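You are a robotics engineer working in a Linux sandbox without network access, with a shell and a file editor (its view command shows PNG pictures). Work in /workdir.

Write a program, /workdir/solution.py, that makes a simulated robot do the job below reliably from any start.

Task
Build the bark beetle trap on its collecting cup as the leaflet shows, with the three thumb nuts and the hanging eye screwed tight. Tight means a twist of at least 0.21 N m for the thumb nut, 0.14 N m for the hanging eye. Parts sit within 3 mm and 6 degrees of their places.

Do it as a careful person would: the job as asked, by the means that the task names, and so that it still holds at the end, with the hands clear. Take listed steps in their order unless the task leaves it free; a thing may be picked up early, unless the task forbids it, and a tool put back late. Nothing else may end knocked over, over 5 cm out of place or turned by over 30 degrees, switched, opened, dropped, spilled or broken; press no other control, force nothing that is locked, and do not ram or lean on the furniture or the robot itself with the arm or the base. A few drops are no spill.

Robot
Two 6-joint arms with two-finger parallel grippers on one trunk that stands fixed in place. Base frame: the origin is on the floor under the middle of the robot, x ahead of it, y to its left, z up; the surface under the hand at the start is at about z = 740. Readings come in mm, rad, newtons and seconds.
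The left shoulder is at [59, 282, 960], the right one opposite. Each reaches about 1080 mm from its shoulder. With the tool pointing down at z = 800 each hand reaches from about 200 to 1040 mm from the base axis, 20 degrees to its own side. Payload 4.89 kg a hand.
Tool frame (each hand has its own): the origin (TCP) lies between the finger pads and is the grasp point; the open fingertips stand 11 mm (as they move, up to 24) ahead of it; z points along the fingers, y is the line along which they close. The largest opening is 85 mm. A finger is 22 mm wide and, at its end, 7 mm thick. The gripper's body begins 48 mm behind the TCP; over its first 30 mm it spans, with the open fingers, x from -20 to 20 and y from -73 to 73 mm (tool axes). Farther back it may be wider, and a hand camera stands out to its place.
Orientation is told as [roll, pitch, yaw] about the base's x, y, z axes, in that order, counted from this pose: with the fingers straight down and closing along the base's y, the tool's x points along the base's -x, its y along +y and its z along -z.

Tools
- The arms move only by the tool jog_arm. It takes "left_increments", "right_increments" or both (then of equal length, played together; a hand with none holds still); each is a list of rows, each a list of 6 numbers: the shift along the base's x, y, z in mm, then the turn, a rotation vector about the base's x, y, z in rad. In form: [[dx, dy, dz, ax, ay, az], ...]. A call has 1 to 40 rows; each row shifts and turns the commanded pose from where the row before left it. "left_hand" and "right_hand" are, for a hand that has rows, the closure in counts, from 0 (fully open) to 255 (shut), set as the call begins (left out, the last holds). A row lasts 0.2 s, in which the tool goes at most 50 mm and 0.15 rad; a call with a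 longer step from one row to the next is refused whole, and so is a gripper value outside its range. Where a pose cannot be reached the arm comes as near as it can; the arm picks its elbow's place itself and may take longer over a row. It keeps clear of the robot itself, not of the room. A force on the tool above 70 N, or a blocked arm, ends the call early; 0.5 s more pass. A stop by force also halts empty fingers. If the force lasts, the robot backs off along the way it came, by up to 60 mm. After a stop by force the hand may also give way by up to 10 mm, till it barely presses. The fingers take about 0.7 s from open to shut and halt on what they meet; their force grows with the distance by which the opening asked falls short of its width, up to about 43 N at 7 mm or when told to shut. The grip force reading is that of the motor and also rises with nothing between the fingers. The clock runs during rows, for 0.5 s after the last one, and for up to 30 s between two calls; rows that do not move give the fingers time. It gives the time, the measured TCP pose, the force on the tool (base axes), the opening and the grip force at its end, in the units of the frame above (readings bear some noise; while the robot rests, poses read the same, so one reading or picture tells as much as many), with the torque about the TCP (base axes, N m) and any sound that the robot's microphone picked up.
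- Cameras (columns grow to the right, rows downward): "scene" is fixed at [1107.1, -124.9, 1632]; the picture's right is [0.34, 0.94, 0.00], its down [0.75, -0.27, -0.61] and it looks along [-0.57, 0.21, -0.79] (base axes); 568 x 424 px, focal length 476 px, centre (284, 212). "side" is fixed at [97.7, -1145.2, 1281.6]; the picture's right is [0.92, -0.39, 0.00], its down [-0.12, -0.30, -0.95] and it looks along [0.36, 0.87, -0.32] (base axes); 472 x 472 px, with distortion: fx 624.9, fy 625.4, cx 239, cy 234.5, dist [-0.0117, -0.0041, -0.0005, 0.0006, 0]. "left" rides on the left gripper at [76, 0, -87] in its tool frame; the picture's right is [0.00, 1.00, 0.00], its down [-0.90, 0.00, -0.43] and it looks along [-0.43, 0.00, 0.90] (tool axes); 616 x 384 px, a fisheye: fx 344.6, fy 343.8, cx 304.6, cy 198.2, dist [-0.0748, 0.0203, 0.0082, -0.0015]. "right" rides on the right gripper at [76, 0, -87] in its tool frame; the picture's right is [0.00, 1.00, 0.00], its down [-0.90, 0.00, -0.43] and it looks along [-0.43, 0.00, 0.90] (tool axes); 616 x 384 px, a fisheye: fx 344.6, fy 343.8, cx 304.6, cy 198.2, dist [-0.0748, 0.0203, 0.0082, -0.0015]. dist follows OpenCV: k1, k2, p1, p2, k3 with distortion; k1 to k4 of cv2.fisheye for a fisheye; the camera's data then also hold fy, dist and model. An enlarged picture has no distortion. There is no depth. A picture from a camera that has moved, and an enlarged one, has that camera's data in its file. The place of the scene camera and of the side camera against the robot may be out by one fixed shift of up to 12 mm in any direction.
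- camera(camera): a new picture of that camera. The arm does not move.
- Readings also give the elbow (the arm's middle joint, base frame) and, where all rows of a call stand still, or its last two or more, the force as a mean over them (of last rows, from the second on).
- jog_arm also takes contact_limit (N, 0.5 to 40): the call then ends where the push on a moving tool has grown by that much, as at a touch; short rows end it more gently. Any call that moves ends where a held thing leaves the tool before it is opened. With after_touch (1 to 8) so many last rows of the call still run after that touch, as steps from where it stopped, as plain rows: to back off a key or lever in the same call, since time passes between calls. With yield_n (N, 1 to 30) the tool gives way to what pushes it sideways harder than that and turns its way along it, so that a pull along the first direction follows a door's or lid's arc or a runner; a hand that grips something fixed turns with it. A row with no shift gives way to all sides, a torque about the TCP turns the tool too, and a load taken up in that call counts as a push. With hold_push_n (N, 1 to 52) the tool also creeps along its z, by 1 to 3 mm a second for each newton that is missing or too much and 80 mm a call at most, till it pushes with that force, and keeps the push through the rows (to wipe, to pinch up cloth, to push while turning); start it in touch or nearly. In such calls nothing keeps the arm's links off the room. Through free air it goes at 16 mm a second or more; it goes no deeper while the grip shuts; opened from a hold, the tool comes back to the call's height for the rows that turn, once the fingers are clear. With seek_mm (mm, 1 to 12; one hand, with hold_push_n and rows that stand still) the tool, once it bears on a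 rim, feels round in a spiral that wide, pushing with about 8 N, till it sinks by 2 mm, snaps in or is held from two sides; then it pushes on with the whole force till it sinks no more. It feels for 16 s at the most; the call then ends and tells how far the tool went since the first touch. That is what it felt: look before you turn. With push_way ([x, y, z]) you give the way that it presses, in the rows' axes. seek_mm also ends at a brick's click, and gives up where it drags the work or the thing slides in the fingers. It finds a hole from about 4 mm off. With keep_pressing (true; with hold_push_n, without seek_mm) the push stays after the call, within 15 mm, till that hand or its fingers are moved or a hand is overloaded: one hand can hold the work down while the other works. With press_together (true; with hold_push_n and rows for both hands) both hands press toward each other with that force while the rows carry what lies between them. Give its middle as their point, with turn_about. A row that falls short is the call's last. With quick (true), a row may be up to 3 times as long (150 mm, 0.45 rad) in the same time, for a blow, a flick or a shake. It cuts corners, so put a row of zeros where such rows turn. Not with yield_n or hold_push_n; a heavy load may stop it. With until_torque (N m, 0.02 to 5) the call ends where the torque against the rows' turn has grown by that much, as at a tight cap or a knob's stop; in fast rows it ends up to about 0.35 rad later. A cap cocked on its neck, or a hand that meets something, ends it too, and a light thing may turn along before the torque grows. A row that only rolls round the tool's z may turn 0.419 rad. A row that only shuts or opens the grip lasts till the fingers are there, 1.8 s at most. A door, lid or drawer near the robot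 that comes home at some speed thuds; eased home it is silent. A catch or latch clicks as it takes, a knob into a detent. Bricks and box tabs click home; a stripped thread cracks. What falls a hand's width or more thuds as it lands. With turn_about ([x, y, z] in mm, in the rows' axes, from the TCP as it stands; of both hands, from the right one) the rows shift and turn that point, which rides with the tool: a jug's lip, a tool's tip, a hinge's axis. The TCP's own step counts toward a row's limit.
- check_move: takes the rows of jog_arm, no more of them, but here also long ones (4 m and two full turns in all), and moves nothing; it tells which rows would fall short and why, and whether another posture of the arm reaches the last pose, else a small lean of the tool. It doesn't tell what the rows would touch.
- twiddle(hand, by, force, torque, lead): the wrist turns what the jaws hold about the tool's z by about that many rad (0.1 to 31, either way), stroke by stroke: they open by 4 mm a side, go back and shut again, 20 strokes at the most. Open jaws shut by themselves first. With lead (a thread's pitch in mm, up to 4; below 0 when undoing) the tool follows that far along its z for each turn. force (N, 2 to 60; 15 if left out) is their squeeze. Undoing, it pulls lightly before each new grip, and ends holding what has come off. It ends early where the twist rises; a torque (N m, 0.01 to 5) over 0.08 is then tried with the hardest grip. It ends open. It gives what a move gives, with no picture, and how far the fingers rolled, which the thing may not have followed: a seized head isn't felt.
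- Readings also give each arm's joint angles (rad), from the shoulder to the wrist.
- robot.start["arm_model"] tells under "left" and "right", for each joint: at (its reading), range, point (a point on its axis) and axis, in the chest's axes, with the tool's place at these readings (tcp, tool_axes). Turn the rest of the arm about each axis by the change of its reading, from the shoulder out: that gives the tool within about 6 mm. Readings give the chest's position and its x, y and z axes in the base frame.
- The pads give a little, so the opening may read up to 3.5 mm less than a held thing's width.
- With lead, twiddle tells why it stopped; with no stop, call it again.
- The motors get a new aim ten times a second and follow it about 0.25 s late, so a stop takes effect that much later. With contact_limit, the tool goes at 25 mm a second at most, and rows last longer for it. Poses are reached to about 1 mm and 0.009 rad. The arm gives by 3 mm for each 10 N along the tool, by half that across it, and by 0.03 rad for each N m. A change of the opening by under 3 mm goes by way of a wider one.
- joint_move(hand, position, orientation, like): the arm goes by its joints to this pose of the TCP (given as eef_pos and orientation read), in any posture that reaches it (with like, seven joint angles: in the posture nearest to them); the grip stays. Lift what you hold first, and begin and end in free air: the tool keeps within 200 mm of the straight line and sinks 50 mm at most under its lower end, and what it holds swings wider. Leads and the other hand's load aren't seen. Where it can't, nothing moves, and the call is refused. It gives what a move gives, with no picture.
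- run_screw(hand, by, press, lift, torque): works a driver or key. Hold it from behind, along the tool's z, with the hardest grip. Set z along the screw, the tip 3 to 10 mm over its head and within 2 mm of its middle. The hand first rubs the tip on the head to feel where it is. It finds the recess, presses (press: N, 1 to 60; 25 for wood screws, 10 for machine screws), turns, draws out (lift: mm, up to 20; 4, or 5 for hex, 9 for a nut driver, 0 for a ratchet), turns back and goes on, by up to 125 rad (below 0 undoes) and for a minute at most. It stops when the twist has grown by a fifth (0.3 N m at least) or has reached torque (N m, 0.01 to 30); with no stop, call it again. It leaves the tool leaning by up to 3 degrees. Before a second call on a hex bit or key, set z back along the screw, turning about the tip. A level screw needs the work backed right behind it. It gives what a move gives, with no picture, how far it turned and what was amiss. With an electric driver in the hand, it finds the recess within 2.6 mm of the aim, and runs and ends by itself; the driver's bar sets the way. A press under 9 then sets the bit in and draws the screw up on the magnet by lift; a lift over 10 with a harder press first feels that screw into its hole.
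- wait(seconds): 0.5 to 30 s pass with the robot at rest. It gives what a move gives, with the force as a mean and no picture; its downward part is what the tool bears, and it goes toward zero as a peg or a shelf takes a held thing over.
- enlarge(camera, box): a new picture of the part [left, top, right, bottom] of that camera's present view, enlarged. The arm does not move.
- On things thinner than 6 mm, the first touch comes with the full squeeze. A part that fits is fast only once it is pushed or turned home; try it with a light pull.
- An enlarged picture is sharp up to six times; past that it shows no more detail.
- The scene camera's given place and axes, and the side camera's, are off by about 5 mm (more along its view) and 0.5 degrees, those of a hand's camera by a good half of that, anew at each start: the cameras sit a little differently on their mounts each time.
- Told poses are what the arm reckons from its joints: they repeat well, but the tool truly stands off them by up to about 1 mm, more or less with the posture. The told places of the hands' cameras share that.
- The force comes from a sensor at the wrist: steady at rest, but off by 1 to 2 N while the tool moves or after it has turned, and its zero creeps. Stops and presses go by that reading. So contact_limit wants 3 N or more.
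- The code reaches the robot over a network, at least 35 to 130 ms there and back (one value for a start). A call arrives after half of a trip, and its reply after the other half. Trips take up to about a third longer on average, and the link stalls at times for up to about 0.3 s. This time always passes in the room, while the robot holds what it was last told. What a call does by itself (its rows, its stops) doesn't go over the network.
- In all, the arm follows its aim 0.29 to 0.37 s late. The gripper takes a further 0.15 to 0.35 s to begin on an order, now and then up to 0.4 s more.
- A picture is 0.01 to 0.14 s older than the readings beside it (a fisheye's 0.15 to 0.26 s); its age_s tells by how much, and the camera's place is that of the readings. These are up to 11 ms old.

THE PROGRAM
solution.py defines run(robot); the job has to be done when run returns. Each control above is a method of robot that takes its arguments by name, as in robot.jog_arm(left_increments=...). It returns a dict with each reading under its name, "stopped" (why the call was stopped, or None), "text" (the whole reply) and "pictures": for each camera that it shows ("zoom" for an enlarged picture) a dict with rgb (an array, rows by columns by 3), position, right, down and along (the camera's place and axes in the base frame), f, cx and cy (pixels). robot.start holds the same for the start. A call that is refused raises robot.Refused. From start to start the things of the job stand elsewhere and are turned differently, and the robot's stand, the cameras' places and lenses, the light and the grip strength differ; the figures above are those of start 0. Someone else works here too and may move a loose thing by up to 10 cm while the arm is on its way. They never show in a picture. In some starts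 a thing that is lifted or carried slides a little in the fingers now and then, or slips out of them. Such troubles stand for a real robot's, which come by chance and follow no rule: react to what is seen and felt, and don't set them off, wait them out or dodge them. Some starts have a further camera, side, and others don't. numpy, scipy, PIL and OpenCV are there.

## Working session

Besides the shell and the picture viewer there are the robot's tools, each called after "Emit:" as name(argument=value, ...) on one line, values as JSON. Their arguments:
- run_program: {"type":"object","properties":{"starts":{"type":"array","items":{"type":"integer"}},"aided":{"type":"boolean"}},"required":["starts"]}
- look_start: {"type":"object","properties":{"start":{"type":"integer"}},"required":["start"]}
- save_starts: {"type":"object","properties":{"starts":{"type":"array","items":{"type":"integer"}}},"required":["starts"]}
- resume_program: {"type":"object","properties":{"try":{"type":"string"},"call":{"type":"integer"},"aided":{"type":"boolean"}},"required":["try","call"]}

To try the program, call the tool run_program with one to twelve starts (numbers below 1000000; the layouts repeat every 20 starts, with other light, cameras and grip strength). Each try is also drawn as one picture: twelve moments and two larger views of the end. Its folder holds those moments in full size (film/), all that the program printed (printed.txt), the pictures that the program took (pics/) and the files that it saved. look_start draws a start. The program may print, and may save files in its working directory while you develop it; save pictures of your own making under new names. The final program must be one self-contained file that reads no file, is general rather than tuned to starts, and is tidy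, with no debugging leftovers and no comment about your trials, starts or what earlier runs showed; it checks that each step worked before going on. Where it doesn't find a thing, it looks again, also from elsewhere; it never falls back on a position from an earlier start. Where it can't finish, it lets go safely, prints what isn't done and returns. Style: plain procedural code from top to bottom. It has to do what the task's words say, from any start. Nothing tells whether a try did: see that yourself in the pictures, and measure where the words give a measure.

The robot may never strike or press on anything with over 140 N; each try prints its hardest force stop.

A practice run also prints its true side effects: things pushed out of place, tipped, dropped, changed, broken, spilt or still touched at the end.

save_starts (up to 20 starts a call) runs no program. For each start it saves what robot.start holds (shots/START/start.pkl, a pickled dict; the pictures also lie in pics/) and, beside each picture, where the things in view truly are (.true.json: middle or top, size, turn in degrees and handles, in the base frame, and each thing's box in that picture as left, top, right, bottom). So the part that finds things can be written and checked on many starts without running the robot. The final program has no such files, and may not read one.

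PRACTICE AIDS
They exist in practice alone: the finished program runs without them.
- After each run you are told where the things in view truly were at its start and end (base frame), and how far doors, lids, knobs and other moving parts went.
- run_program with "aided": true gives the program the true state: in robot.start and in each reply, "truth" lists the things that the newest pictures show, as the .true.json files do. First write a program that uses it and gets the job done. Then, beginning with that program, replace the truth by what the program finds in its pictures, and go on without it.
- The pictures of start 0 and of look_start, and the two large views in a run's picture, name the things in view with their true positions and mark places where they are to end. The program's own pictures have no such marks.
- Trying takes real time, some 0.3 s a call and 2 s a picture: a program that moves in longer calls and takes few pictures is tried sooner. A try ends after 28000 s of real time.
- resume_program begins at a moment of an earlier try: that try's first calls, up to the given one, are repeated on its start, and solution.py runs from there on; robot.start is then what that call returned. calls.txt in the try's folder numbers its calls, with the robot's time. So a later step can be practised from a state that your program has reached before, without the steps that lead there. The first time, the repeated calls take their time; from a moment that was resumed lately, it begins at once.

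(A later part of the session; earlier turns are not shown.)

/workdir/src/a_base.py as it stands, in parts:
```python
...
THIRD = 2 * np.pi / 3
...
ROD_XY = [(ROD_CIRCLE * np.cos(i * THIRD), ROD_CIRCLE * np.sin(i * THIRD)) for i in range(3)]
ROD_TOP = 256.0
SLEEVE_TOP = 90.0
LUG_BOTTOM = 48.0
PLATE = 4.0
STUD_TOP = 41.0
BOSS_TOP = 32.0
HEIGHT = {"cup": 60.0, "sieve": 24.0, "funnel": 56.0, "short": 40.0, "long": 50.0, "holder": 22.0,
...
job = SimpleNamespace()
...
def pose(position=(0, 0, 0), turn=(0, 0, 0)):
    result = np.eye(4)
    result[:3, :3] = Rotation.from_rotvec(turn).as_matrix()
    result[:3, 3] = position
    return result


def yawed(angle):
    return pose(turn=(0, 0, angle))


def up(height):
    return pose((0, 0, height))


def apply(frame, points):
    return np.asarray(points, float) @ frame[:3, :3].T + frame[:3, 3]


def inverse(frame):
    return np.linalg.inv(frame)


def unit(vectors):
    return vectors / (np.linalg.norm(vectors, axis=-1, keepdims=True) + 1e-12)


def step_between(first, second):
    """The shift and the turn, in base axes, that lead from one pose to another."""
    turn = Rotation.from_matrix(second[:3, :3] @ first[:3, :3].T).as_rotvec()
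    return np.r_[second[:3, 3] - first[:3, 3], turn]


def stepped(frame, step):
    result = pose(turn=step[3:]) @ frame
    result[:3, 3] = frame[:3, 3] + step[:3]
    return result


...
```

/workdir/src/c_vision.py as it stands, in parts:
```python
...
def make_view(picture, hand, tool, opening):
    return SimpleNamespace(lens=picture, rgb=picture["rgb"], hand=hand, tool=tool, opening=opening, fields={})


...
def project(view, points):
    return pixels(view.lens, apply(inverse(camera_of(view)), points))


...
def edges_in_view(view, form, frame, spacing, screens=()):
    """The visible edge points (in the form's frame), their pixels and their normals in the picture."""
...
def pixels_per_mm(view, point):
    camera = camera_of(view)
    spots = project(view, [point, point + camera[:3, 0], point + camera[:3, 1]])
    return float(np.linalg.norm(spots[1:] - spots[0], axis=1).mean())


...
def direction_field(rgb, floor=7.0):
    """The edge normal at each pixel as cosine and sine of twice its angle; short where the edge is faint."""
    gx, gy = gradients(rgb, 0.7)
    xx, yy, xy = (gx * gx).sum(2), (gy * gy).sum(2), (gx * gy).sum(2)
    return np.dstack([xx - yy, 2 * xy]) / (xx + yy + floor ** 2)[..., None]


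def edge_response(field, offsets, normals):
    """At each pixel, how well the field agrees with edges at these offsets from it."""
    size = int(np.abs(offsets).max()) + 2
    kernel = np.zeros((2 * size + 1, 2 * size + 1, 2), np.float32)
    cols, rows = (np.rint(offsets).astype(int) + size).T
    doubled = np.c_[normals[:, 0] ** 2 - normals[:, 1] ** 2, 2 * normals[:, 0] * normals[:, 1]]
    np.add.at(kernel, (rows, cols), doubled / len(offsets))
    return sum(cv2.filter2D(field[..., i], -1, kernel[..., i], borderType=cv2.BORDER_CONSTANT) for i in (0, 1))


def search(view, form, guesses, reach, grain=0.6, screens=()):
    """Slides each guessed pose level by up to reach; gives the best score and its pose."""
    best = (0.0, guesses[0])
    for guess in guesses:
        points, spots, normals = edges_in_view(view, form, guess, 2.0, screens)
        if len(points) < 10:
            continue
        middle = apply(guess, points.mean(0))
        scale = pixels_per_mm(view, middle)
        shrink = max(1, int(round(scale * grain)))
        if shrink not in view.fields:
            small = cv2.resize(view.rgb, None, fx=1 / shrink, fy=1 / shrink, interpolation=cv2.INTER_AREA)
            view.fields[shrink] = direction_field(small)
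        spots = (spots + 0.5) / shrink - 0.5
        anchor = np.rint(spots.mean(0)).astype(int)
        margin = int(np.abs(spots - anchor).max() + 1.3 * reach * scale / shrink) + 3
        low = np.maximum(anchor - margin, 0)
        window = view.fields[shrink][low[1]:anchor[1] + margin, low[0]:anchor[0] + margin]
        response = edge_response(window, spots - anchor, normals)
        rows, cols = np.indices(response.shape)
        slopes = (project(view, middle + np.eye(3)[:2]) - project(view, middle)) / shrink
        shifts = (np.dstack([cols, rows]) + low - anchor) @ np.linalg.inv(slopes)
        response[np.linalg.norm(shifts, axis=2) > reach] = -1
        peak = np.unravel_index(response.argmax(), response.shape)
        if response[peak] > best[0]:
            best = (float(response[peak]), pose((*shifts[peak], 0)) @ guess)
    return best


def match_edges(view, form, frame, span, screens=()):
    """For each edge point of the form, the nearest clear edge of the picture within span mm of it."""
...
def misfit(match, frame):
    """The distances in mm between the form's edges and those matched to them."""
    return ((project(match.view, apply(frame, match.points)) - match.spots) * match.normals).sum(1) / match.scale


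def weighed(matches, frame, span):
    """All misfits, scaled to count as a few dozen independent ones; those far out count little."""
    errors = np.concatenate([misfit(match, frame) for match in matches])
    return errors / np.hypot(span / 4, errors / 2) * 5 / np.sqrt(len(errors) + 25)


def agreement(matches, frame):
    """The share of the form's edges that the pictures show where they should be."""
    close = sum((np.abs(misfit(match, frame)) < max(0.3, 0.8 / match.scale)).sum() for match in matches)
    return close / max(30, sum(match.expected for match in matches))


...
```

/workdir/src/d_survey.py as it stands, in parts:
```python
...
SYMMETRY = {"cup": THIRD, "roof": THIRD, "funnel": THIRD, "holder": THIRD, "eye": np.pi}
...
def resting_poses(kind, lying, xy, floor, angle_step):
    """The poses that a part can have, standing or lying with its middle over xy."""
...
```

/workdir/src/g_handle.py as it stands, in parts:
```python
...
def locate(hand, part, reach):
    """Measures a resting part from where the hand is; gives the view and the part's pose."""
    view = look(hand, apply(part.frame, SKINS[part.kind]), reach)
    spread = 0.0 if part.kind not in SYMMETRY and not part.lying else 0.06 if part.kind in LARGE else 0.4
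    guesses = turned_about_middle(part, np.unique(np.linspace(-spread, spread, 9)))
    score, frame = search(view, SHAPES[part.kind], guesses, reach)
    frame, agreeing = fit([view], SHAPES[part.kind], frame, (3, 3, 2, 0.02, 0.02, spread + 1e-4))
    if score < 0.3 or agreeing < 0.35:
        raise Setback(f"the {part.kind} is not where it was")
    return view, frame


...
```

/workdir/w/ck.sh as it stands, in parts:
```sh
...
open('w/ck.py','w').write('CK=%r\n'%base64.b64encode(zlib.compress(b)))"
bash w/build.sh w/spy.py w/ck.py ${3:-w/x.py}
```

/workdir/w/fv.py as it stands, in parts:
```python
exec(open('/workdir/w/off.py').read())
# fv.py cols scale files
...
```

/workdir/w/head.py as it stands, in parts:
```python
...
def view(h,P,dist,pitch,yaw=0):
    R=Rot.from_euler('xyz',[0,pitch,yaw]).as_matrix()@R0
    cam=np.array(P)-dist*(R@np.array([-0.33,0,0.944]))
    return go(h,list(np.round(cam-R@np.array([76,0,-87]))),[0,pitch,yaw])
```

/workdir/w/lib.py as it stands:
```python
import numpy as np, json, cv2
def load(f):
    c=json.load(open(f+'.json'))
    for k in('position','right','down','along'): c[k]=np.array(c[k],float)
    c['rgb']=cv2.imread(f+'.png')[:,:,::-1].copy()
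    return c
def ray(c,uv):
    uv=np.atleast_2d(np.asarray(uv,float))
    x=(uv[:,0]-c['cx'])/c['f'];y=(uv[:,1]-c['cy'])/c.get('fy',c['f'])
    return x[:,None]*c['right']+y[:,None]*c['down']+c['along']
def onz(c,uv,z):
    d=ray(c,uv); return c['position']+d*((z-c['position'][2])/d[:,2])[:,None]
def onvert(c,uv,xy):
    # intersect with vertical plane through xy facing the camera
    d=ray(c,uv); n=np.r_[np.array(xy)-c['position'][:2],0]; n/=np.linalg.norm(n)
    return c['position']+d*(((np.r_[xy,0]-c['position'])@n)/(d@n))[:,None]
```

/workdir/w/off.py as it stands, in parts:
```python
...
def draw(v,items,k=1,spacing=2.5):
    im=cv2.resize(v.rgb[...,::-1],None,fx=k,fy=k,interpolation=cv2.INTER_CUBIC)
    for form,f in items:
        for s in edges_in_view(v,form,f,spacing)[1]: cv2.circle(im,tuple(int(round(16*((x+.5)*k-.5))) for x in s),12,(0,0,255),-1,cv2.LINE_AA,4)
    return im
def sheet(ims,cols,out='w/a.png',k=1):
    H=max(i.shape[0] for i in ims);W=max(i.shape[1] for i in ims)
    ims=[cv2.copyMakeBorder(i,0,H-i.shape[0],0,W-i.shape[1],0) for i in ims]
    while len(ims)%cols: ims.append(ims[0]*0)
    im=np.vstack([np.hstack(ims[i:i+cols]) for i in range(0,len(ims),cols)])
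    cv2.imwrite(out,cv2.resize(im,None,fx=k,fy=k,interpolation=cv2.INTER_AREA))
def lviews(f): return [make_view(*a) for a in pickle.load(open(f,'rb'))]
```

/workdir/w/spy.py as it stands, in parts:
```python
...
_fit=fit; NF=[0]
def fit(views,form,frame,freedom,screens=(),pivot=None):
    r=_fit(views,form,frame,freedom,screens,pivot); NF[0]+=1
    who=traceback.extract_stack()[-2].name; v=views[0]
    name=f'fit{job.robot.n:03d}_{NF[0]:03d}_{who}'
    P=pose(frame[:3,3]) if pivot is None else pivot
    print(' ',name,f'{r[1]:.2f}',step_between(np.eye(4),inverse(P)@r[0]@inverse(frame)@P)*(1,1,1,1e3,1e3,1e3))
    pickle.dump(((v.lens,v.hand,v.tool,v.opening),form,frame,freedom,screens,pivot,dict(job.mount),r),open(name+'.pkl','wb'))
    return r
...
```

```bash
cd /workdir && cat > src/b_shapes.py <<'E'
# ---------------------------------------------------------------- the shapes of the parts

def shape(drums=(), bores=(), rings=(), bars=(), solids=(), hoop=None):
    """Drums and the bores through them are (x, y, r, bottom, top); solids are drums that only hide edges.
    Rings (x, y, r, z) and bars (two points) are further edges; a hoop (z, radius, tube radius) stands upright."""
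    return SimpleNamespace(drums=list(drums), bores=list(bores), rings=list(rings), bars=list(bars),
                           solids=list(drums) + list(solids), hoop=hoop)


def at_rods(*figures, places=ROD_XY):
    return [(x, y, *figures) for x, y in places]


def spokes(inner, outer, half_width, z):
    return [apply(yawed(i * THIRD), [(inner, y, z), (outer, y, z)])
            for i in range(3) for y in (-half_width, half_width)]


def rods_shape(bare_from, places=ROD_XY, top=ROD_TOP):
    return shape(drums=at_rods(3.0, bare_from, top - 2.0, places=places), rings=at_rods(2.0, top, places=places))


def spacer_shape(length):
    return shape(drums=[(0, 0, 8.0, 0, length)], rings=[(0, 0, 4.4, 0), (0, 0, 4.4, length)])


SHAPES = {
    "cup": shape(drums=at_rods(7.5, 4.0, SLEEVE_TOP) + rods_shape(SLEEVE_TOP).drums, solids=[(0, 0, 51.0, 0, 60.0)],
                 rings=[(0, 0, 52.0, 60.0), (0, 0, 46.7, 60.0)] + rods_shape(SLEEVE_TOP).rings),
    "sieve": shape(drums=[(0, 0, 7.0, 4.0, 22.0), (0, 0, 44.0, 0, 4.0)]),
    "funnel": shape(drums=[(0, 0, 54.2, 42.0, 56.0)] + at_rods(10.5, 48.0, 52.0),
                    bores=[(0, 0, 52.3, 42.0, 56.0)] + at_rods(3.5, 48.0, 52.0)),
    "holder": shape(drums=[(0, 0, 14.6, 0, 22.0)] + at_rods(10.5, 0, PLATE), bores=at_rods(3.7, 0, PLATE),
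                    bars=spokes(18, 60, 6.0, PLATE), rings=[(0, 0, 11.8, 22.0)]),
    "roof": shape(drums=[(0, 0, 12.8, 16.0, BOSS_TOP), (0, 0, 84.0, 0, PLATE), (0, 0, 3.0, BOSS_TOP, STUD_TOP - 2)],
                  bores=at_rods(3.8, 0, PLATE), rings=[(0, 0, 2.0, STUD_TOP)]),
    "short": spacer_shape(40.0),
    "long": spacer_shape(50.0),
    "vial": shape(drums=[(0, 0, 10.0, 0, 39.5)], rings=[(0, 0, 10.0, 28.0)]),
    "nut": shape(drums=[(0, 0, 13.4, 4.0, 15.0)], rings=[(0, 0, 3.1, 16.0)]),
    "eye": shape(drums=[(0, 0, 11.0, 0, 12.0)], hoop=(29.0, 13.0, 4.5)),
}


def hidden_by(form, points, eye):
    """Which points the form's solids hide from the eye; all in the form's frame."""
    hidden = np.zeros(len(points), bool)
    rays = eye - points + 1e-9
    for x, y, radius, bottom, top in form.solids:
        start = points[:, :2] - (x, y)
        a = (rays[:, :2] ** 2).sum(1)
        b = (start * rays[:, :2]).sum(1)
        root = np.sqrt(np.maximum(b * b - a * ((start ** 2).sum(1) - (radius - 0.05) ** 2), 0))
        caps = np.sort((np.array([[bottom + 0.05], [top - 0.05]]) - points[:, 2]) / rays[:, 2], axis=0)
        enters = np.maximum(np.maximum((-b - root) / a, caps[0]), 0)
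        leaves = np.minimum(np.minimum((-b + root) / a, caps[1]), 1)
        blocked = enters < leaves
        ends = points[:, :2] + np.array([enters, leaves])[..., None] * rays[:, :2]
        for bore in form.bores:
            blocked &= np.linalg.norm(ends - bore[:2], axis=2).max(0) > bore[2] + 0.01
        hidden |= blocked
    if form.hoop:
        offsets = hoop_line(form.hoop, 24)[0][None] - points[:, None]
        along = np.maximum((offsets * unit(rays)[:, None]).sum(2), 0)
        gaps = np.linalg.norm(offsets - along[..., None] * unit(rays)[:, None], axis=2)
        hidden |= gaps.min(1) < form.hoop[2] - 0.2
    return hidden


def hoop_line(hoop, count):
    angles = np.linspace(0, 2 * np.pi, count, endpoint=False)
    cos, sin = np.cos(angles), np.sin(angles)
    return np.c_[hoop[1] * cos, 0 * cos, hoop[0] + hoop[1] * sin], np.c_[-sin, 0 * cos, cos]


def outline(form, eye, spacing):
    """Points on the edges that the eye sees, with their directions; all in the form's frame."""
    points, directions = [], []
    rings = form.rings + [(x, y, radius, z) for x, y, radius, *ends in form.drums + form.bores for z in ends]
    bars = list(form.bars)
    for x, y, radius, bottom, top in form.drums:
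        distance = np.hypot(eye[0] - x, eye[1] - y)
        if distance > 1.5 * radius:
            for sign in (-1, 1):
                angle = np.arctan2(eye[1] - y, eye[0] - x) + sign * np.arccos(radius / distance)
                foot = (x + radius * np.cos(angle), y + radius * np.sin(angle))
                bars.append(np.array([(*foot, bottom), (*foot, top)]))
    for x, y, radius, z in rings:
        angles = np.linspace(0, 2 * np.pi, max(14, int(20 * np.sqrt(radius) / spacing)), endpoint=False)
        cos, sin = np.cos(angles), np.sin(angles)
        points.append(np.c_[x + radius * cos, y + radius * sin, z + 0 * cos])
        directions.append(np.c_[-sin, cos, 0 * cos])
    for start, end in bars:
        count = int(np.linalg.norm(np.cross(end - start, unit(eye - end))) / spacing) + 1
        points.append(start + np.outer((np.arange(count) + 0.5) / count, end - start))
        directions.append(np.tile(unit(end - start), (count, 1)))
    if form.hoop:
        middles, tangents = hoop_line(form.hoop, int(2 * np.pi * form.hoop[1] / spacing))
        for sign in (-1, 1):
            points.append(middles + sign * form.hoop[2] * unit(np.cross(tangents, eye - middles)))
            directions.append(tangents)
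    points, directions = np.vstack(points), np.vstack(directions)
    seen = ~hidden_by(form, points, eye)
    return points[seen], directions[seen]


E
python3 - <<'E'
s=open('src/c_vision.py').read()
s=s.replace('''        if shrink not in view.fields:
            small = cv2.resize(view.rgb, None, fx=1 / shrink, fy=1 / shrink, interpolation=cv2.INTER_AREA)
            view.fields[shrink] = direction_field(small)
''','').replace("window = view.fields[shrink][low","window = shrunk_field(view, shrink)[low")
s=s.replace('''def edge_response(''','''def shrunk_field(view, shrink):
    if shrink not in view.fields:
        small = cv2.resize(view.rgb, None, fx=1 / shrink, fy=1 / shrink, interpolation=cv2.INTER_AREA)
        view.fields[shrink] = direction_field(small)
    return view.fields[shrink]


def edge_response(''')
a=s.index('def fit(')
s=s[:a]+'''def explore(view, form, frame, freedom, pivot, screens):
    """Tries many poses within the freedom on ever finer pictures; gives the best one in units of the freedom."""
    points, spots, normals = edges_in_view(view, form, frame, 2.0, screens)
    if len(points) < 10:
        return np.zeros(6)
    scale = pixels_per_mm(view, apply(frame, points.mean(0)))
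    local = apply(inverse(pivot) @ frame, points)
    doubled = np.c_[normals[:, 0] ** 2 - normals[:, 1] ** 2, 2 * normals[:, 0] * normals[:, 1]] / len(points)

    def spots_at(trials):
        steps = trials * freedom
        placed = local @ Rotation.from_rotvec(-steps[:, 3:]).as_matrix() + steps[:, None, :3]
        return project(view, apply(pivot, placed.reshape(-1, 3))).reshape(len(trials), -1, 2)

    slopes = ((spots_at(0.1 * np.eye(6)) - spots) * normals).sum(2) / (0.1 * scale)
    random = np.random.default_rng(0)
    trials = 1.5 * random.normal(size=(1500, 6))
    for grain in (1.6, 1.2, 0.9, 0.7, 0.5, 0.4, 0.3):
        shrink = max(1, int(round(scale * grain)))
        cells = np.float32((spots_at(trials) + 0.5) / shrink - 0.5)
        scores = (cv2.remap(shrunk_field(view, shrink), cells, None, cv2.INTER_LINEAR) * doubled).sum((1, 2))
        best = trials[np.argsort(0.004 * (trials ** 2).sum(1) - scores)[:30]]
        spread = inverse(slopes @ slopes.T / len(points) / (0.35 * grain) ** 2 + 4 * np.eye(6))
        trials = np.vstack([best, np.repeat(best, 20, axis=0) + random.multivariate_normal(np.zeros(6), spread, 600)])
    return best[0]


def fit(view, form, frame, freedom, screens=(), pivot=None):
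    """Fits the form to the picture's edges; gives the pose and its agreement with them.
    Freedom is how far it is likely to have shifted along and turned about the pivot's axes."""
    pivot = pose(frame[:3, 3]) if pivot is None else pivot
    local = inverse(pivot) @ frame

    def moved(values):
        return pivot @ pose(*np.split(values * freedom, 2)) @ local

    values = explore(view, form, frame, freedom, pivot, screens)
    for span in (0.8, 0.5, 0.35):
        matches = [match_edges(view, form, moved(values), span, screens)]
        values = least_squares(lambda v: np.r_[weighed(matches, moved(v), span), v], values, method="lm").x
    return moved(values), agreement(matches, moved(values))


'''
open('src/c_vision.py','w').write(s)
s=open('src/g_handle.py').read().replace('fit([view]','fit(view'); open('src/g_handle.py','w').write(s)
s=open('w/spy.py').read().replace('v=views[0]','v=views'); open('w/spy.py','w').write(s)
E
cat > w/t.py <<'E'
exec(open('/workdir/w/off.py').read())
ims=[]
for kind in sys.argv[1:]:
    views=lviews(f'runs/013_start0/{kind}.pkl'); f0,job.mount=pickle.load(open(f'runs/013_start0/{kind}_f.pkl','rb'))
    form=SHAPES[kind]; F=[]
    if kind=='eye': f0=search(views[0],form,resting_poses('eye',False,f0[:2,3],740,.1),10)[1]
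    for v in views:
        t0=time.time(); f,q=fit(v,form,f0,np.array((3,3,1,.003,.003,.04 if kind in SYMMETRY else 1e-4))); F.append(f)
        print(kind,f'{q:.2f}',step_between(f0,f)*(1,1,1,1e3,1e3,1e3),f'{time.time()-t0:.1f}s')
    ims+=[draw(v,[(form,f)],spacing=1.2) for v,f in list(zip(views,F))[-2:]]
    # per-ring dims
    rings=np.array(form.rings+[(x,y,r,z) for x,y,r,*e in form.drums+form.bores for z in e]); keys=sorted({(r[2],r[3]) for r in rings})
    M=[match_edges(v,form,f,0.8) for v,f in zip(views,F)]; info=[]
    for m in M:
        d=np.hypot(np.linalg.norm(m.points[:,None,:2]-rings[:,:2],axis=2)-rings[:,2],m.points[:,2,None]-rings[:,3]); j=d.argmin(1); on=d.min(1)<1e-3
        info.append((m.points.copy(),np.array([keys.index((rings[i,2],rings[i,3])) for i in j]),unit(m.points[:,:2]-rings[j,:2]),on))
    def err(x):
        e=[]
        for i,(m,(p,g,u,on)) in enumerate(zip(M,info)):
            q=x[6+3*len(M):].reshape(-1,2)[g]; m.points=p+np.c_[u*q[:,:1],q[:,1]]*on[:,None]
            r=misfit(m,stepped(F[0],x[:6]*(1,1,1,.003,.003,.01)+np.r_[x[6+3*i:9+3*i]*.1,0,0,0]))[on]; e.append(r/np.hypot(.15,r/2))
        return np.concatenate(e+[x*np.r_[.1,.1,1,1,1,.1,np.ones(len(x)-6)]])
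    x=least_squares(err,np.zeros(6+3*len(M)+2*len(keys)),method='lm').x
    z0=F[0][2,3]+x[2]-f0[2,3]
    print('   ',' '.join(f'({r},{z})->({r+a:.2f},{z+b+z0:.1f})' for (r,z),(a,b) in zip(keys,x[6+3*len(M):].reshape(-1,2))))
sheet(ims,6,k=.5)
E
python3 w/t.py funnel roof sieve holder short long vial nut eye
```

```text
funnel 0.50 [ 1.96 -0.03  1.32 -0.12  0.51 -1.5 ] 0.5s
funnel 0.54 [ 0.05  1.29  1.39  0.19 -0.69 -3.88] 0.4s
funnel 0.52 [ 2.08  2.35  1.45 -0.28  0.46 -3.1 ] 0.4s
    (3.5,48.0)->(3.74,50.4) (3.5,52.0)->(3.44,52.6) (10.5,48.0)->(10.12,47.8) (10.5,52.0)->(10.81,52.4) (52.3,42.0)->(53.21,40.1) (52.3,56.0)->(53.20,54.9) (54.2,42.0)->(54.85,38.2) (54.2,56.0)->(54.95,55.0)
roof 0.65 [  0.39   1.02  -1.35  -3.38   0.07 -13.71] 0.2s
roof 0.55 [  0.36   1.17  -1.44  -0.75   3.37 -12.57] 0.3s
roof 0.64 [  0.35   0.98  -1.28   2.69   1.4  -12.8 ] 0.3s
roof 0.50 [  0.3    1.01  -1.69  -0.45   0.89 -19.71] 0.3s
    (2.0,41.0)->(1.93,39.5) (3.0,32.0)->(2.66,29.4) (3.0,39.0)->(3.02,38.5) (3.8,0.0)->(3.86,-1.1) (3.8,4.0)->(3.64,3.4) (12.8,16.0)->(12.95,14.2) (12.8,32.0)->(12.70,32.2) (84.0,0.0)->(84.58,-1.9) (84.0,4.0)->(83.97,2.5)
sieve 0.76 [ 2.05 -2.73 -2.79 -1.38  0.58 -0.  ] 0.1s
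sieve 0.61 [ 0.06 -2.89 -0.71  0.47 -0.11  0.  ] 0.1s
sieve 0.78 [ 1.7  -2.56 -3.03  1.06 -1.34  0.  ] 0.2s
sieve 0.62 [ 2.54 -2.92 -2.04  1.31 -2.45  0.  ] 0.2s
    (7.0,4.0)->(6.82,2.4) (7.0,22.0)->(7.06,19.7) (44.0,0.0)->(43.78,-3.5) (44.0,4.0)->(43.90,1.6)
holder 0.69 [ 1.34 -2.06 -1.27 -0.45  1.7   1.25] 0.3s
holder 0.65 [ 1.21 -2.14 -1.2   0.45 -1.19 -0.42] 0.3s
holder 0.72 [ 1.17 -2.13 -1.22 -1.06  1.08 -0.93] 0.3s
holder 0.69 [ 2.07 -2.24 -0.95  0.69 -0.92 -0.2 ] 0.3s
    (3.7,0.0)->(3.76,-0.2) (3.7,4.0)->(3.67,2.9) (10.5,0.0)->(10.45,-1.3) (10.5,4.0)->(10.50,2.8) (11.8,22.0)->(11.85,20.9) (14.6,0.0)->(14.81,-1.5) (14.6,22.0)->(14.98,20.8)
short 0.97 [ 0.92 -2.19 -0.93  0.67  0.33  0.  ] 0.1s
short 0.94 [ 0.32 -2.2  -0.87  1.77 -1.32  0.  ] 0.1s
short 0.87 [ 0.52 -1.88 -1.07 -1.97 -0.58 -0.  ] 0.1s
short 0.97 [ 1.19 -2.28 -1.06  0.67 -1.13  0.  ] 0.1s
    (4.4,0.0)->(4.40,-1.0) (4.4,40.0)->(4.38,38.9) (8.0,0.0)->(7.99,-1.0) (8.0,40.0)->(8.01,38.9)
long 0.95 [ 1.52  0.33 -0.7   1.59  1.11  0.  ] 0.1s
long 1.00 [ 1.51  0.09 -1.19  2.35 -1.48  0.  ] 0.1s
long 0.98 [ 1.4   0.51 -0.97 -0.73 -0.59  0.  ] 0.1s
long 0.98 [ 2.41  0.3  -0.87  2.17 -1.84  0.  ] 0.1s
    (4.4,0.0)->(4.40,-0.6) (4.4,50.0)->(4.41,49.3) (8.0,0.0)->(7.98,-0.4) (8.0,50.0)->(7.99,49.3)
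vial 0.90 [ 2.21 -2.47 -0.02  2.49  1.67  0.  ] 0.1s
vial 0.84 [ 0.96 -2.05  0.32  1.83 -1.69 -0.  ] 0.1s
vial 0.88 [ 1.99 -1.34 -0.08 -1.84  0.75  0.  ] 0.1s
    (10.0,0.0)->(9.98,-0.4) (10.0,28.0)->(10.21,26.7) (10.0,39.5)->(10.05,38.1)
nut 0.77 [ 1.99 -2.   -0.59  0.09 -0.34 -0.  ] 0.1s
nut 0.76 [ 0.98 -1.97  0.02  0.34  0.19  0.  ] 0.2s
nut 0.75 [ 1.6  -1.47 -0.47  0.23  0.07  0.  ] 0.1s
nut 0.78 [ 0.02 -2.02  0.83  0.77 -0.2   0.  ] 0.1s
    (3.1,16.0)->(3.21,15.2) (13.4,4.0)->(13.27,3.3) (13.4,15.0)->(13.30,14.2)
eye 0.79 [ -0.07   0.66  -1.03   0.21  -0.32 -54.24] 0.1s
eye 0.63 [ -0.44   0.4   -1.06   1.12  -1.17 -18.7 ] 0.2s
eye 0.85 [  -0.37    0.88   -0.3     0.33   -2.26 -102.39] 0.1s
eye 0.67 [ 0.5   0.23 -1.05  0.63 -0.32  2.49] 0.1s
    (11.0,0.0)->(11.03,-0.6) (11.0,12.0)->(11.04,11.2)
```

View /workdir/w/a.png

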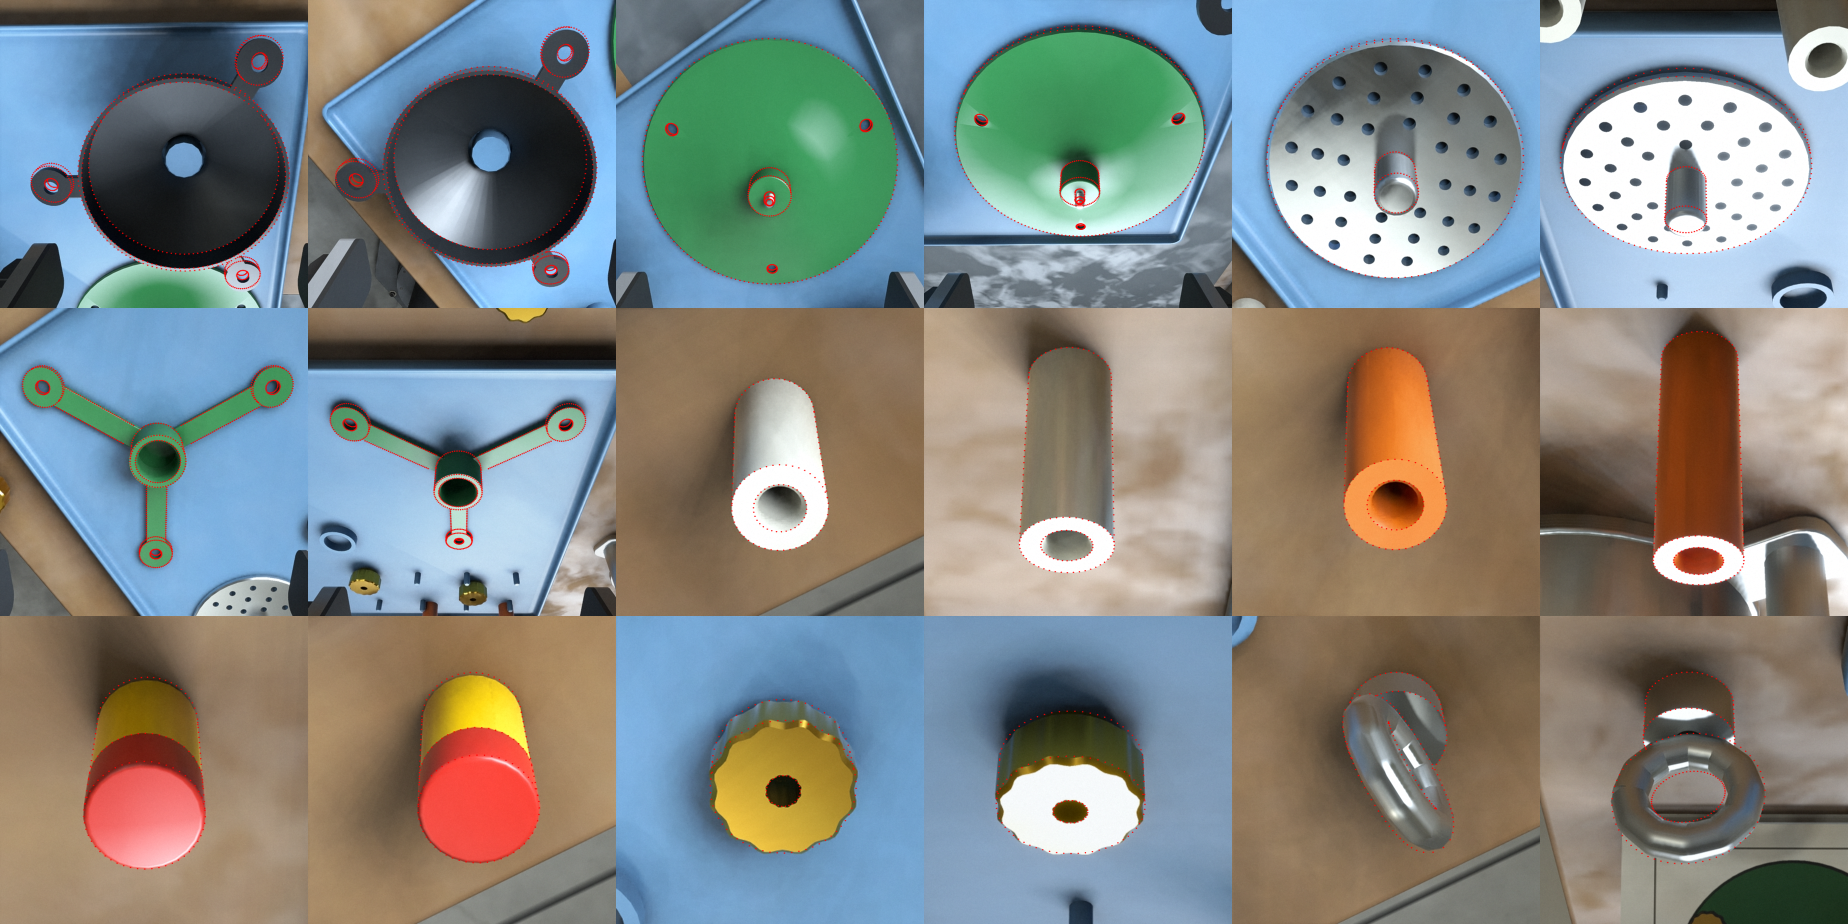

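```bash
cd /workdir && python3 - <<'E'
s=open('src/b_shapes.py').read()
a=s.index('    "sieve"'); b=s.index('    "short"')
s=s[:a]+'''    "sieve": shape(drums=[(0, 0, 7.0, 4.0, 22.5), (0, 0, 44.0, 1.0, 4.0)]),
    "funnel": shape(drums=[(0, 0, 55.0, 40.0, 56.0)] + at_rods(10.8, 50.0, 54.0),
                    bores=[(0, 0, 53.2, 41.0, 56.0)] + at_rods(3.6, 51.5, 54.0)),
    "holder": shape(drums=[(0, 0, 15.0, 0, 22.0)] + at_rods(10.5, 0, PLATE), bores=at_rods(3.7, 1.2, PLATE),
                    bars=spokes(18, 60, 6.0, PLATE), rings=[(0, 0, 11.85, 22.0)]),
    "roof": shape(drums=[(0, 0, 13.0, 15.5, BOSS_TOP), (0, 0, 84.0, 0, PLATE), (0, 0, 3.0, BOSS_TOP, STUD_TOP - 2)],
                  bores=at_rods(3.7, 1.2, PLATE), rings=[(0, 0, 2.0, STUD_TOP)]),
'''+s[b:]
open('src/b_shapes.py','w').write(s)
E
python3 w/t.py funnel roof sieve | grep -- '->'
cat > w/t2.py <<'E'
exec(open('/workdir/w/off.py').read())
def ortho(v,frame,u,w,half,n=450):
    g=np.linspace(-half,half,n); a,b=np.meshgrid(g,g)
    P=frame+a.reshape(-1,1)*u-b.reshape(-1,1)*w
    im=cv2.remap(v.rgb[...,::-1],project(v,P).reshape(n,n,2).astype('f4'),None,cv2.INTER_CUBIC)
    for t in range(-int(half),int(half)+1):
        c=int((t+half)/2/half*(n-1)); L=10 if t%5==0 else 4
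        im[n//2-L:n//2,c]=(0,0,255); im[c,n//2-L:n//2]=(0,0,255)
    return im
ims=[]
def get(kind,i):
    views=lviews(f'runs/013_start0/{kind}.pkl'); f0,job.mount=pickle.load(open(f'runs/013_start0/{kind}_f.pkl','rb'))
    if kind=='eye': f0=search(views[0],SHAPES[kind],resting_poses('eye',False,f0[:2,3],740,.1),10)[1]
    return views[i],fit(views[i],SHAPES[kind],up(-1)@f0,np.array((3,3,.1,.003,.003,.04 if kind in SYMMETRY else 1e-4)))[0]
X,Y,Z=np.eye(3)
v,f=get('nut',2); ims.append(ortho(v,apply(f,(0,0,16)),X,Y,15))
v,f=get('eye',3); ims.append(ortho(v,apply(f,(0,0,29)),f[:3,0],Z,20))
v,f=get('roof',3); ims.append(ortho(v,apply(f,(0,0,30)),Y,Z,20))
v,f=get('sieve',3); ims.append(cv2.resize(draw(v,[(SHAPES['sieve'],f)]),(450,450)))
a,form,frame,freedom,screens,pivot,job.mount,r=pickle.load(open(glob.glob('runs/012_start0/fit084_014*')[0],'rb'))
v=make_view(*a); f,q=fit(v,SHAPES['funnel'],frame,np.array((1.5,.7,2,.03,.04,.03)),pivot=pivot); print(q,step_between(np.eye(4),inverse(pivot)@f@inverse(frame)@pivot))
im=draw(v,[(SHAPES['funnel'],f)],spacing=1.2); ims.append(im[110:560,60:510]); ims.append(draw(v,[(SHAPES['funnel'],f)],k=3,spacing=1.2)[380:830,540:990])
a,form,frame,freedom,screens,pivot,job.mount,r=pickle.load(open(glob.glob('runs/012_start0/fit064_008*')[0],'rb'))
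v=make_view(*a); f,q=fit(v,SHAPES['sieve'],frame,np.array((1.5,.7,2,.03,.04,.03)),pivot=pivot); print(q,step_between(np.eye(4),inverse(pivot)@f@inverse(frame)@pivot))
ims.append(draw(v,[(SHAPES['sieve'],f)],spacing=1.2)[80:530,90:540])
v,f=get('roof',3); ims.append(draw(v,[(SHAPES['roof'],f)],k=2,spacing=1.2)[50:500,60:510])
sheet(ims,4)
E
python3 w/t2.py
```

```text
    (3.6,51.5)->(3.81,51.9) (3.6,54.0)->(3.60,52.4) (10.8,50.0)->(10.40,50.9) (10.8,54.0)->(10.56,54.6) (53.2,41.0)->(53.22,40.1) (53.2,56.0)->(53.20,54.9) (55.0,40.0)->(54.83,37.8) (55.0,56.0)->(54.95,55.0)
    (2.0,41.0)->(1.50,40.1) (3.0,32.0)->(2.67,32.1) (3.0,39.0)->(3.05,38.6) (3.7,1.2)->(3.92,-1.1) (3.7,4.0)->(3.63,3.4) (13.0,15.5)->(12.94,14.2) (13.0,32.0)->(12.74,32.4) (84.0,0.0)->(83.58,-0.6) (84.0,4.0)->(83.96,2.5)
    (7.0,4.0)->(6.99,1.8) (7.0,22.5)->(7.01,21.1) (44.0,1.0)->(44.83,-2.2) (44.0,4.0)->(44.98,1.3)
0.43657142857142855 [-0.91 -0.14  1.08 -0.02 -0.01 -0.08]
0.7194029850746269 [-1.99  0.2   2.18  0.   -0.01  0.  ]
```

View /workdir/w/a.png

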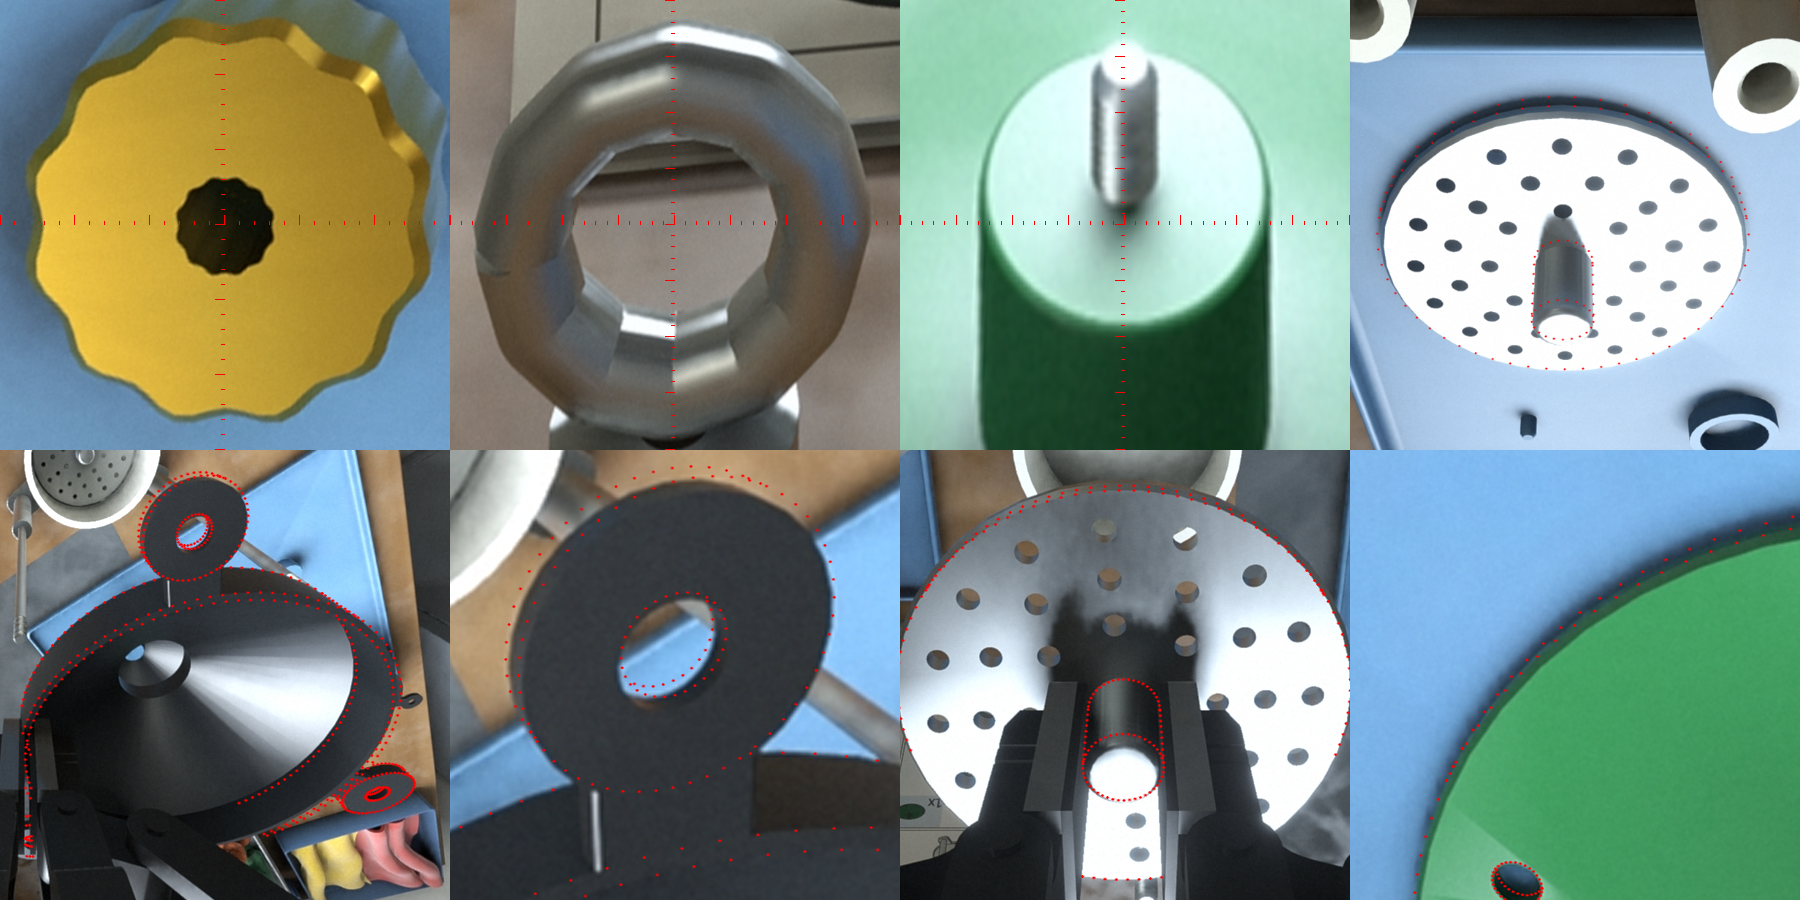

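```bash
cd /workdir && python3 - <<'E'
s=open('src/b_shapes.py').read()
a=s.index('    "sieve"'); b=s.index('    "short"')
s=s[:a]+'''    "sieve": shape(drums=[(0, 0, 7.0, 4.0, 23.0), (0, 0, 43.0, 0, 4.0)]),
    "funnel": shape(drums=[(0, 0, 55.0, 39.0, 56.0)] + at_rods(10.5, LUG_BOTTOM, 56.0),
                    bores=[(0, 0, 53.2, 41.0, 56.0)] + at_rods(3.7, 53.2, 56.0)),
    "holder": shape(drums=[(0, 0, 15.0, 0, 22.0)] + at_rods(10.5, 0, PLATE), bores=at_rods(3.7, 1.2, PLATE),
                    bars=spokes(18, 60, 6.0, PLATE), rings=[(0, 0, 11.85, 22.0)]),
    "roof": shape(drums=[(0, 0, 12.9, 15.5, BOSS_TOP - 0.4), (0, 0, 84.0, 0, PLATE), (0, 0, 3.0, BOSS_TOP, STUD_TOP - 1.5)],
                  bores=at_rods(3.7, 1.2, PLATE), rings=[(0, 0, 2.0, STUD_TOP)]),
'''+s[b:]
open('src/b_shapes.py','w').write(s)
s=open('src/a_base.py').read().replace('LUG_BOTTOM = 48.0','LUG_BOTTOM = 52.0').replace('STUD_TOP = 41.0','STUD_TOP = 42.0').replace('BOSS_TOP = 32.0','BOSS_TOP = 34.0'); open('src/a_base.py','w').write(s)
E
python3 w/t.py funnel roof sieve; sed -i 's/^sheet(ims,4)/sheet(ims[3:7],4)/' w/t2.py; python3 w/t2.py; python3 -c "
import json;[print(t['name'],t.get('size')) for t in json.load(open('w/allt.json'))['0'] if 'spacer' not in t['name']]"
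```

```text
funnel 0.80 [ 1.3   1.1  -1.12  0.61  1.77  0.26] 0.4s
funnel 0.86 [ 1.22  1.25 -1.05 -0.91  0.53 -0.59] 0.3s
funnel 0.82 [ 1.37  1.32 -1.05 -0.08  2.08  1.23] 0.3s
    (3.7,53.2)->(3.81,52.0) (3.7,56.0)->(3.71,55.0) (10.5,52.0)->(10.40,51.0) (10.5,56.0)->(10.48,55.0) (53.2,41.0)->(53.20,40.2) (53.2,56.0)->(53.18,55.0) (55.0,39.0)->(54.77,37.6) (55.0,56.0)->(54.93,55.0)
roof 0.78 [  0.43   1.    -1.42  -2.97   1.67 -14.73] 0.2s
roof 0.56 [  0.45   1.14  -0.57  -0.     2.7  -14.55] 0.2s
roof 0.78 [  0.42   0.97  -1.38   2.7    3.64 -14.45] 0.2s
roof 0.56 [ 0.32  1.01 -1.59 -0.53  1.52 -7.46] 0.2s
    (2.0,42.0)->(1.92,43.1) (3.0,34.0)->(2.88,33.3) (3.0,40.5)->(3.11,40.5) (3.7,1.2)->(3.92,-1.1) (3.7,4.0)->(3.64,3.4) (12.9,15.5)->(12.94,14.2) (12.9,33.6)->(12.72,32.4) (84.0,0.0)->(83.64,-0.3) (84.0,4.0)->(83.97,2.5)
sieve 0.82 [ 1.95 -2.5  -1.84  1.78  0.15  0.  ] 0.1s
sieve 0.83 [ 1.73 -2.77 -1.62  1.15 -1.22 -0.  ] 0.1s
sieve 0.79 [ 1.63 -2.67 -1.79 -0.83 -0.24 -0.  ] 0.1s
sieve 0.80 [ 2.63 -2.87 -1.3   2.01 -2.18 -0.  ] 0.1s
    (7.0,4.0)->(6.97,2.9) (7.0,23.0)->(6.80,21.7) (43.0,0.0)->(42.41,-2.2) (43.0,4.0)->(42.86,2.9)
0.7205882352941176 [-1.35 -0.02  1.71 -0.02 -0.   -0.08]
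0.7626112759643917 [-0.19  0.24 -0.39  0.   -0.01 -0.  ]
collecting cup [151.0, 135.0, 257.0]
trap funnel [142.0, 136.0, 56.0]
trap funnel [142.0, 136.0, 56.0]
trap funnel [142.0, 136.0, 56.0]
drain sieve [88.0, 88.0, 24.0]
lure holder [142.0, 126.0, 22.0]
lure vial [20.0, 20.0, 40.0]
```

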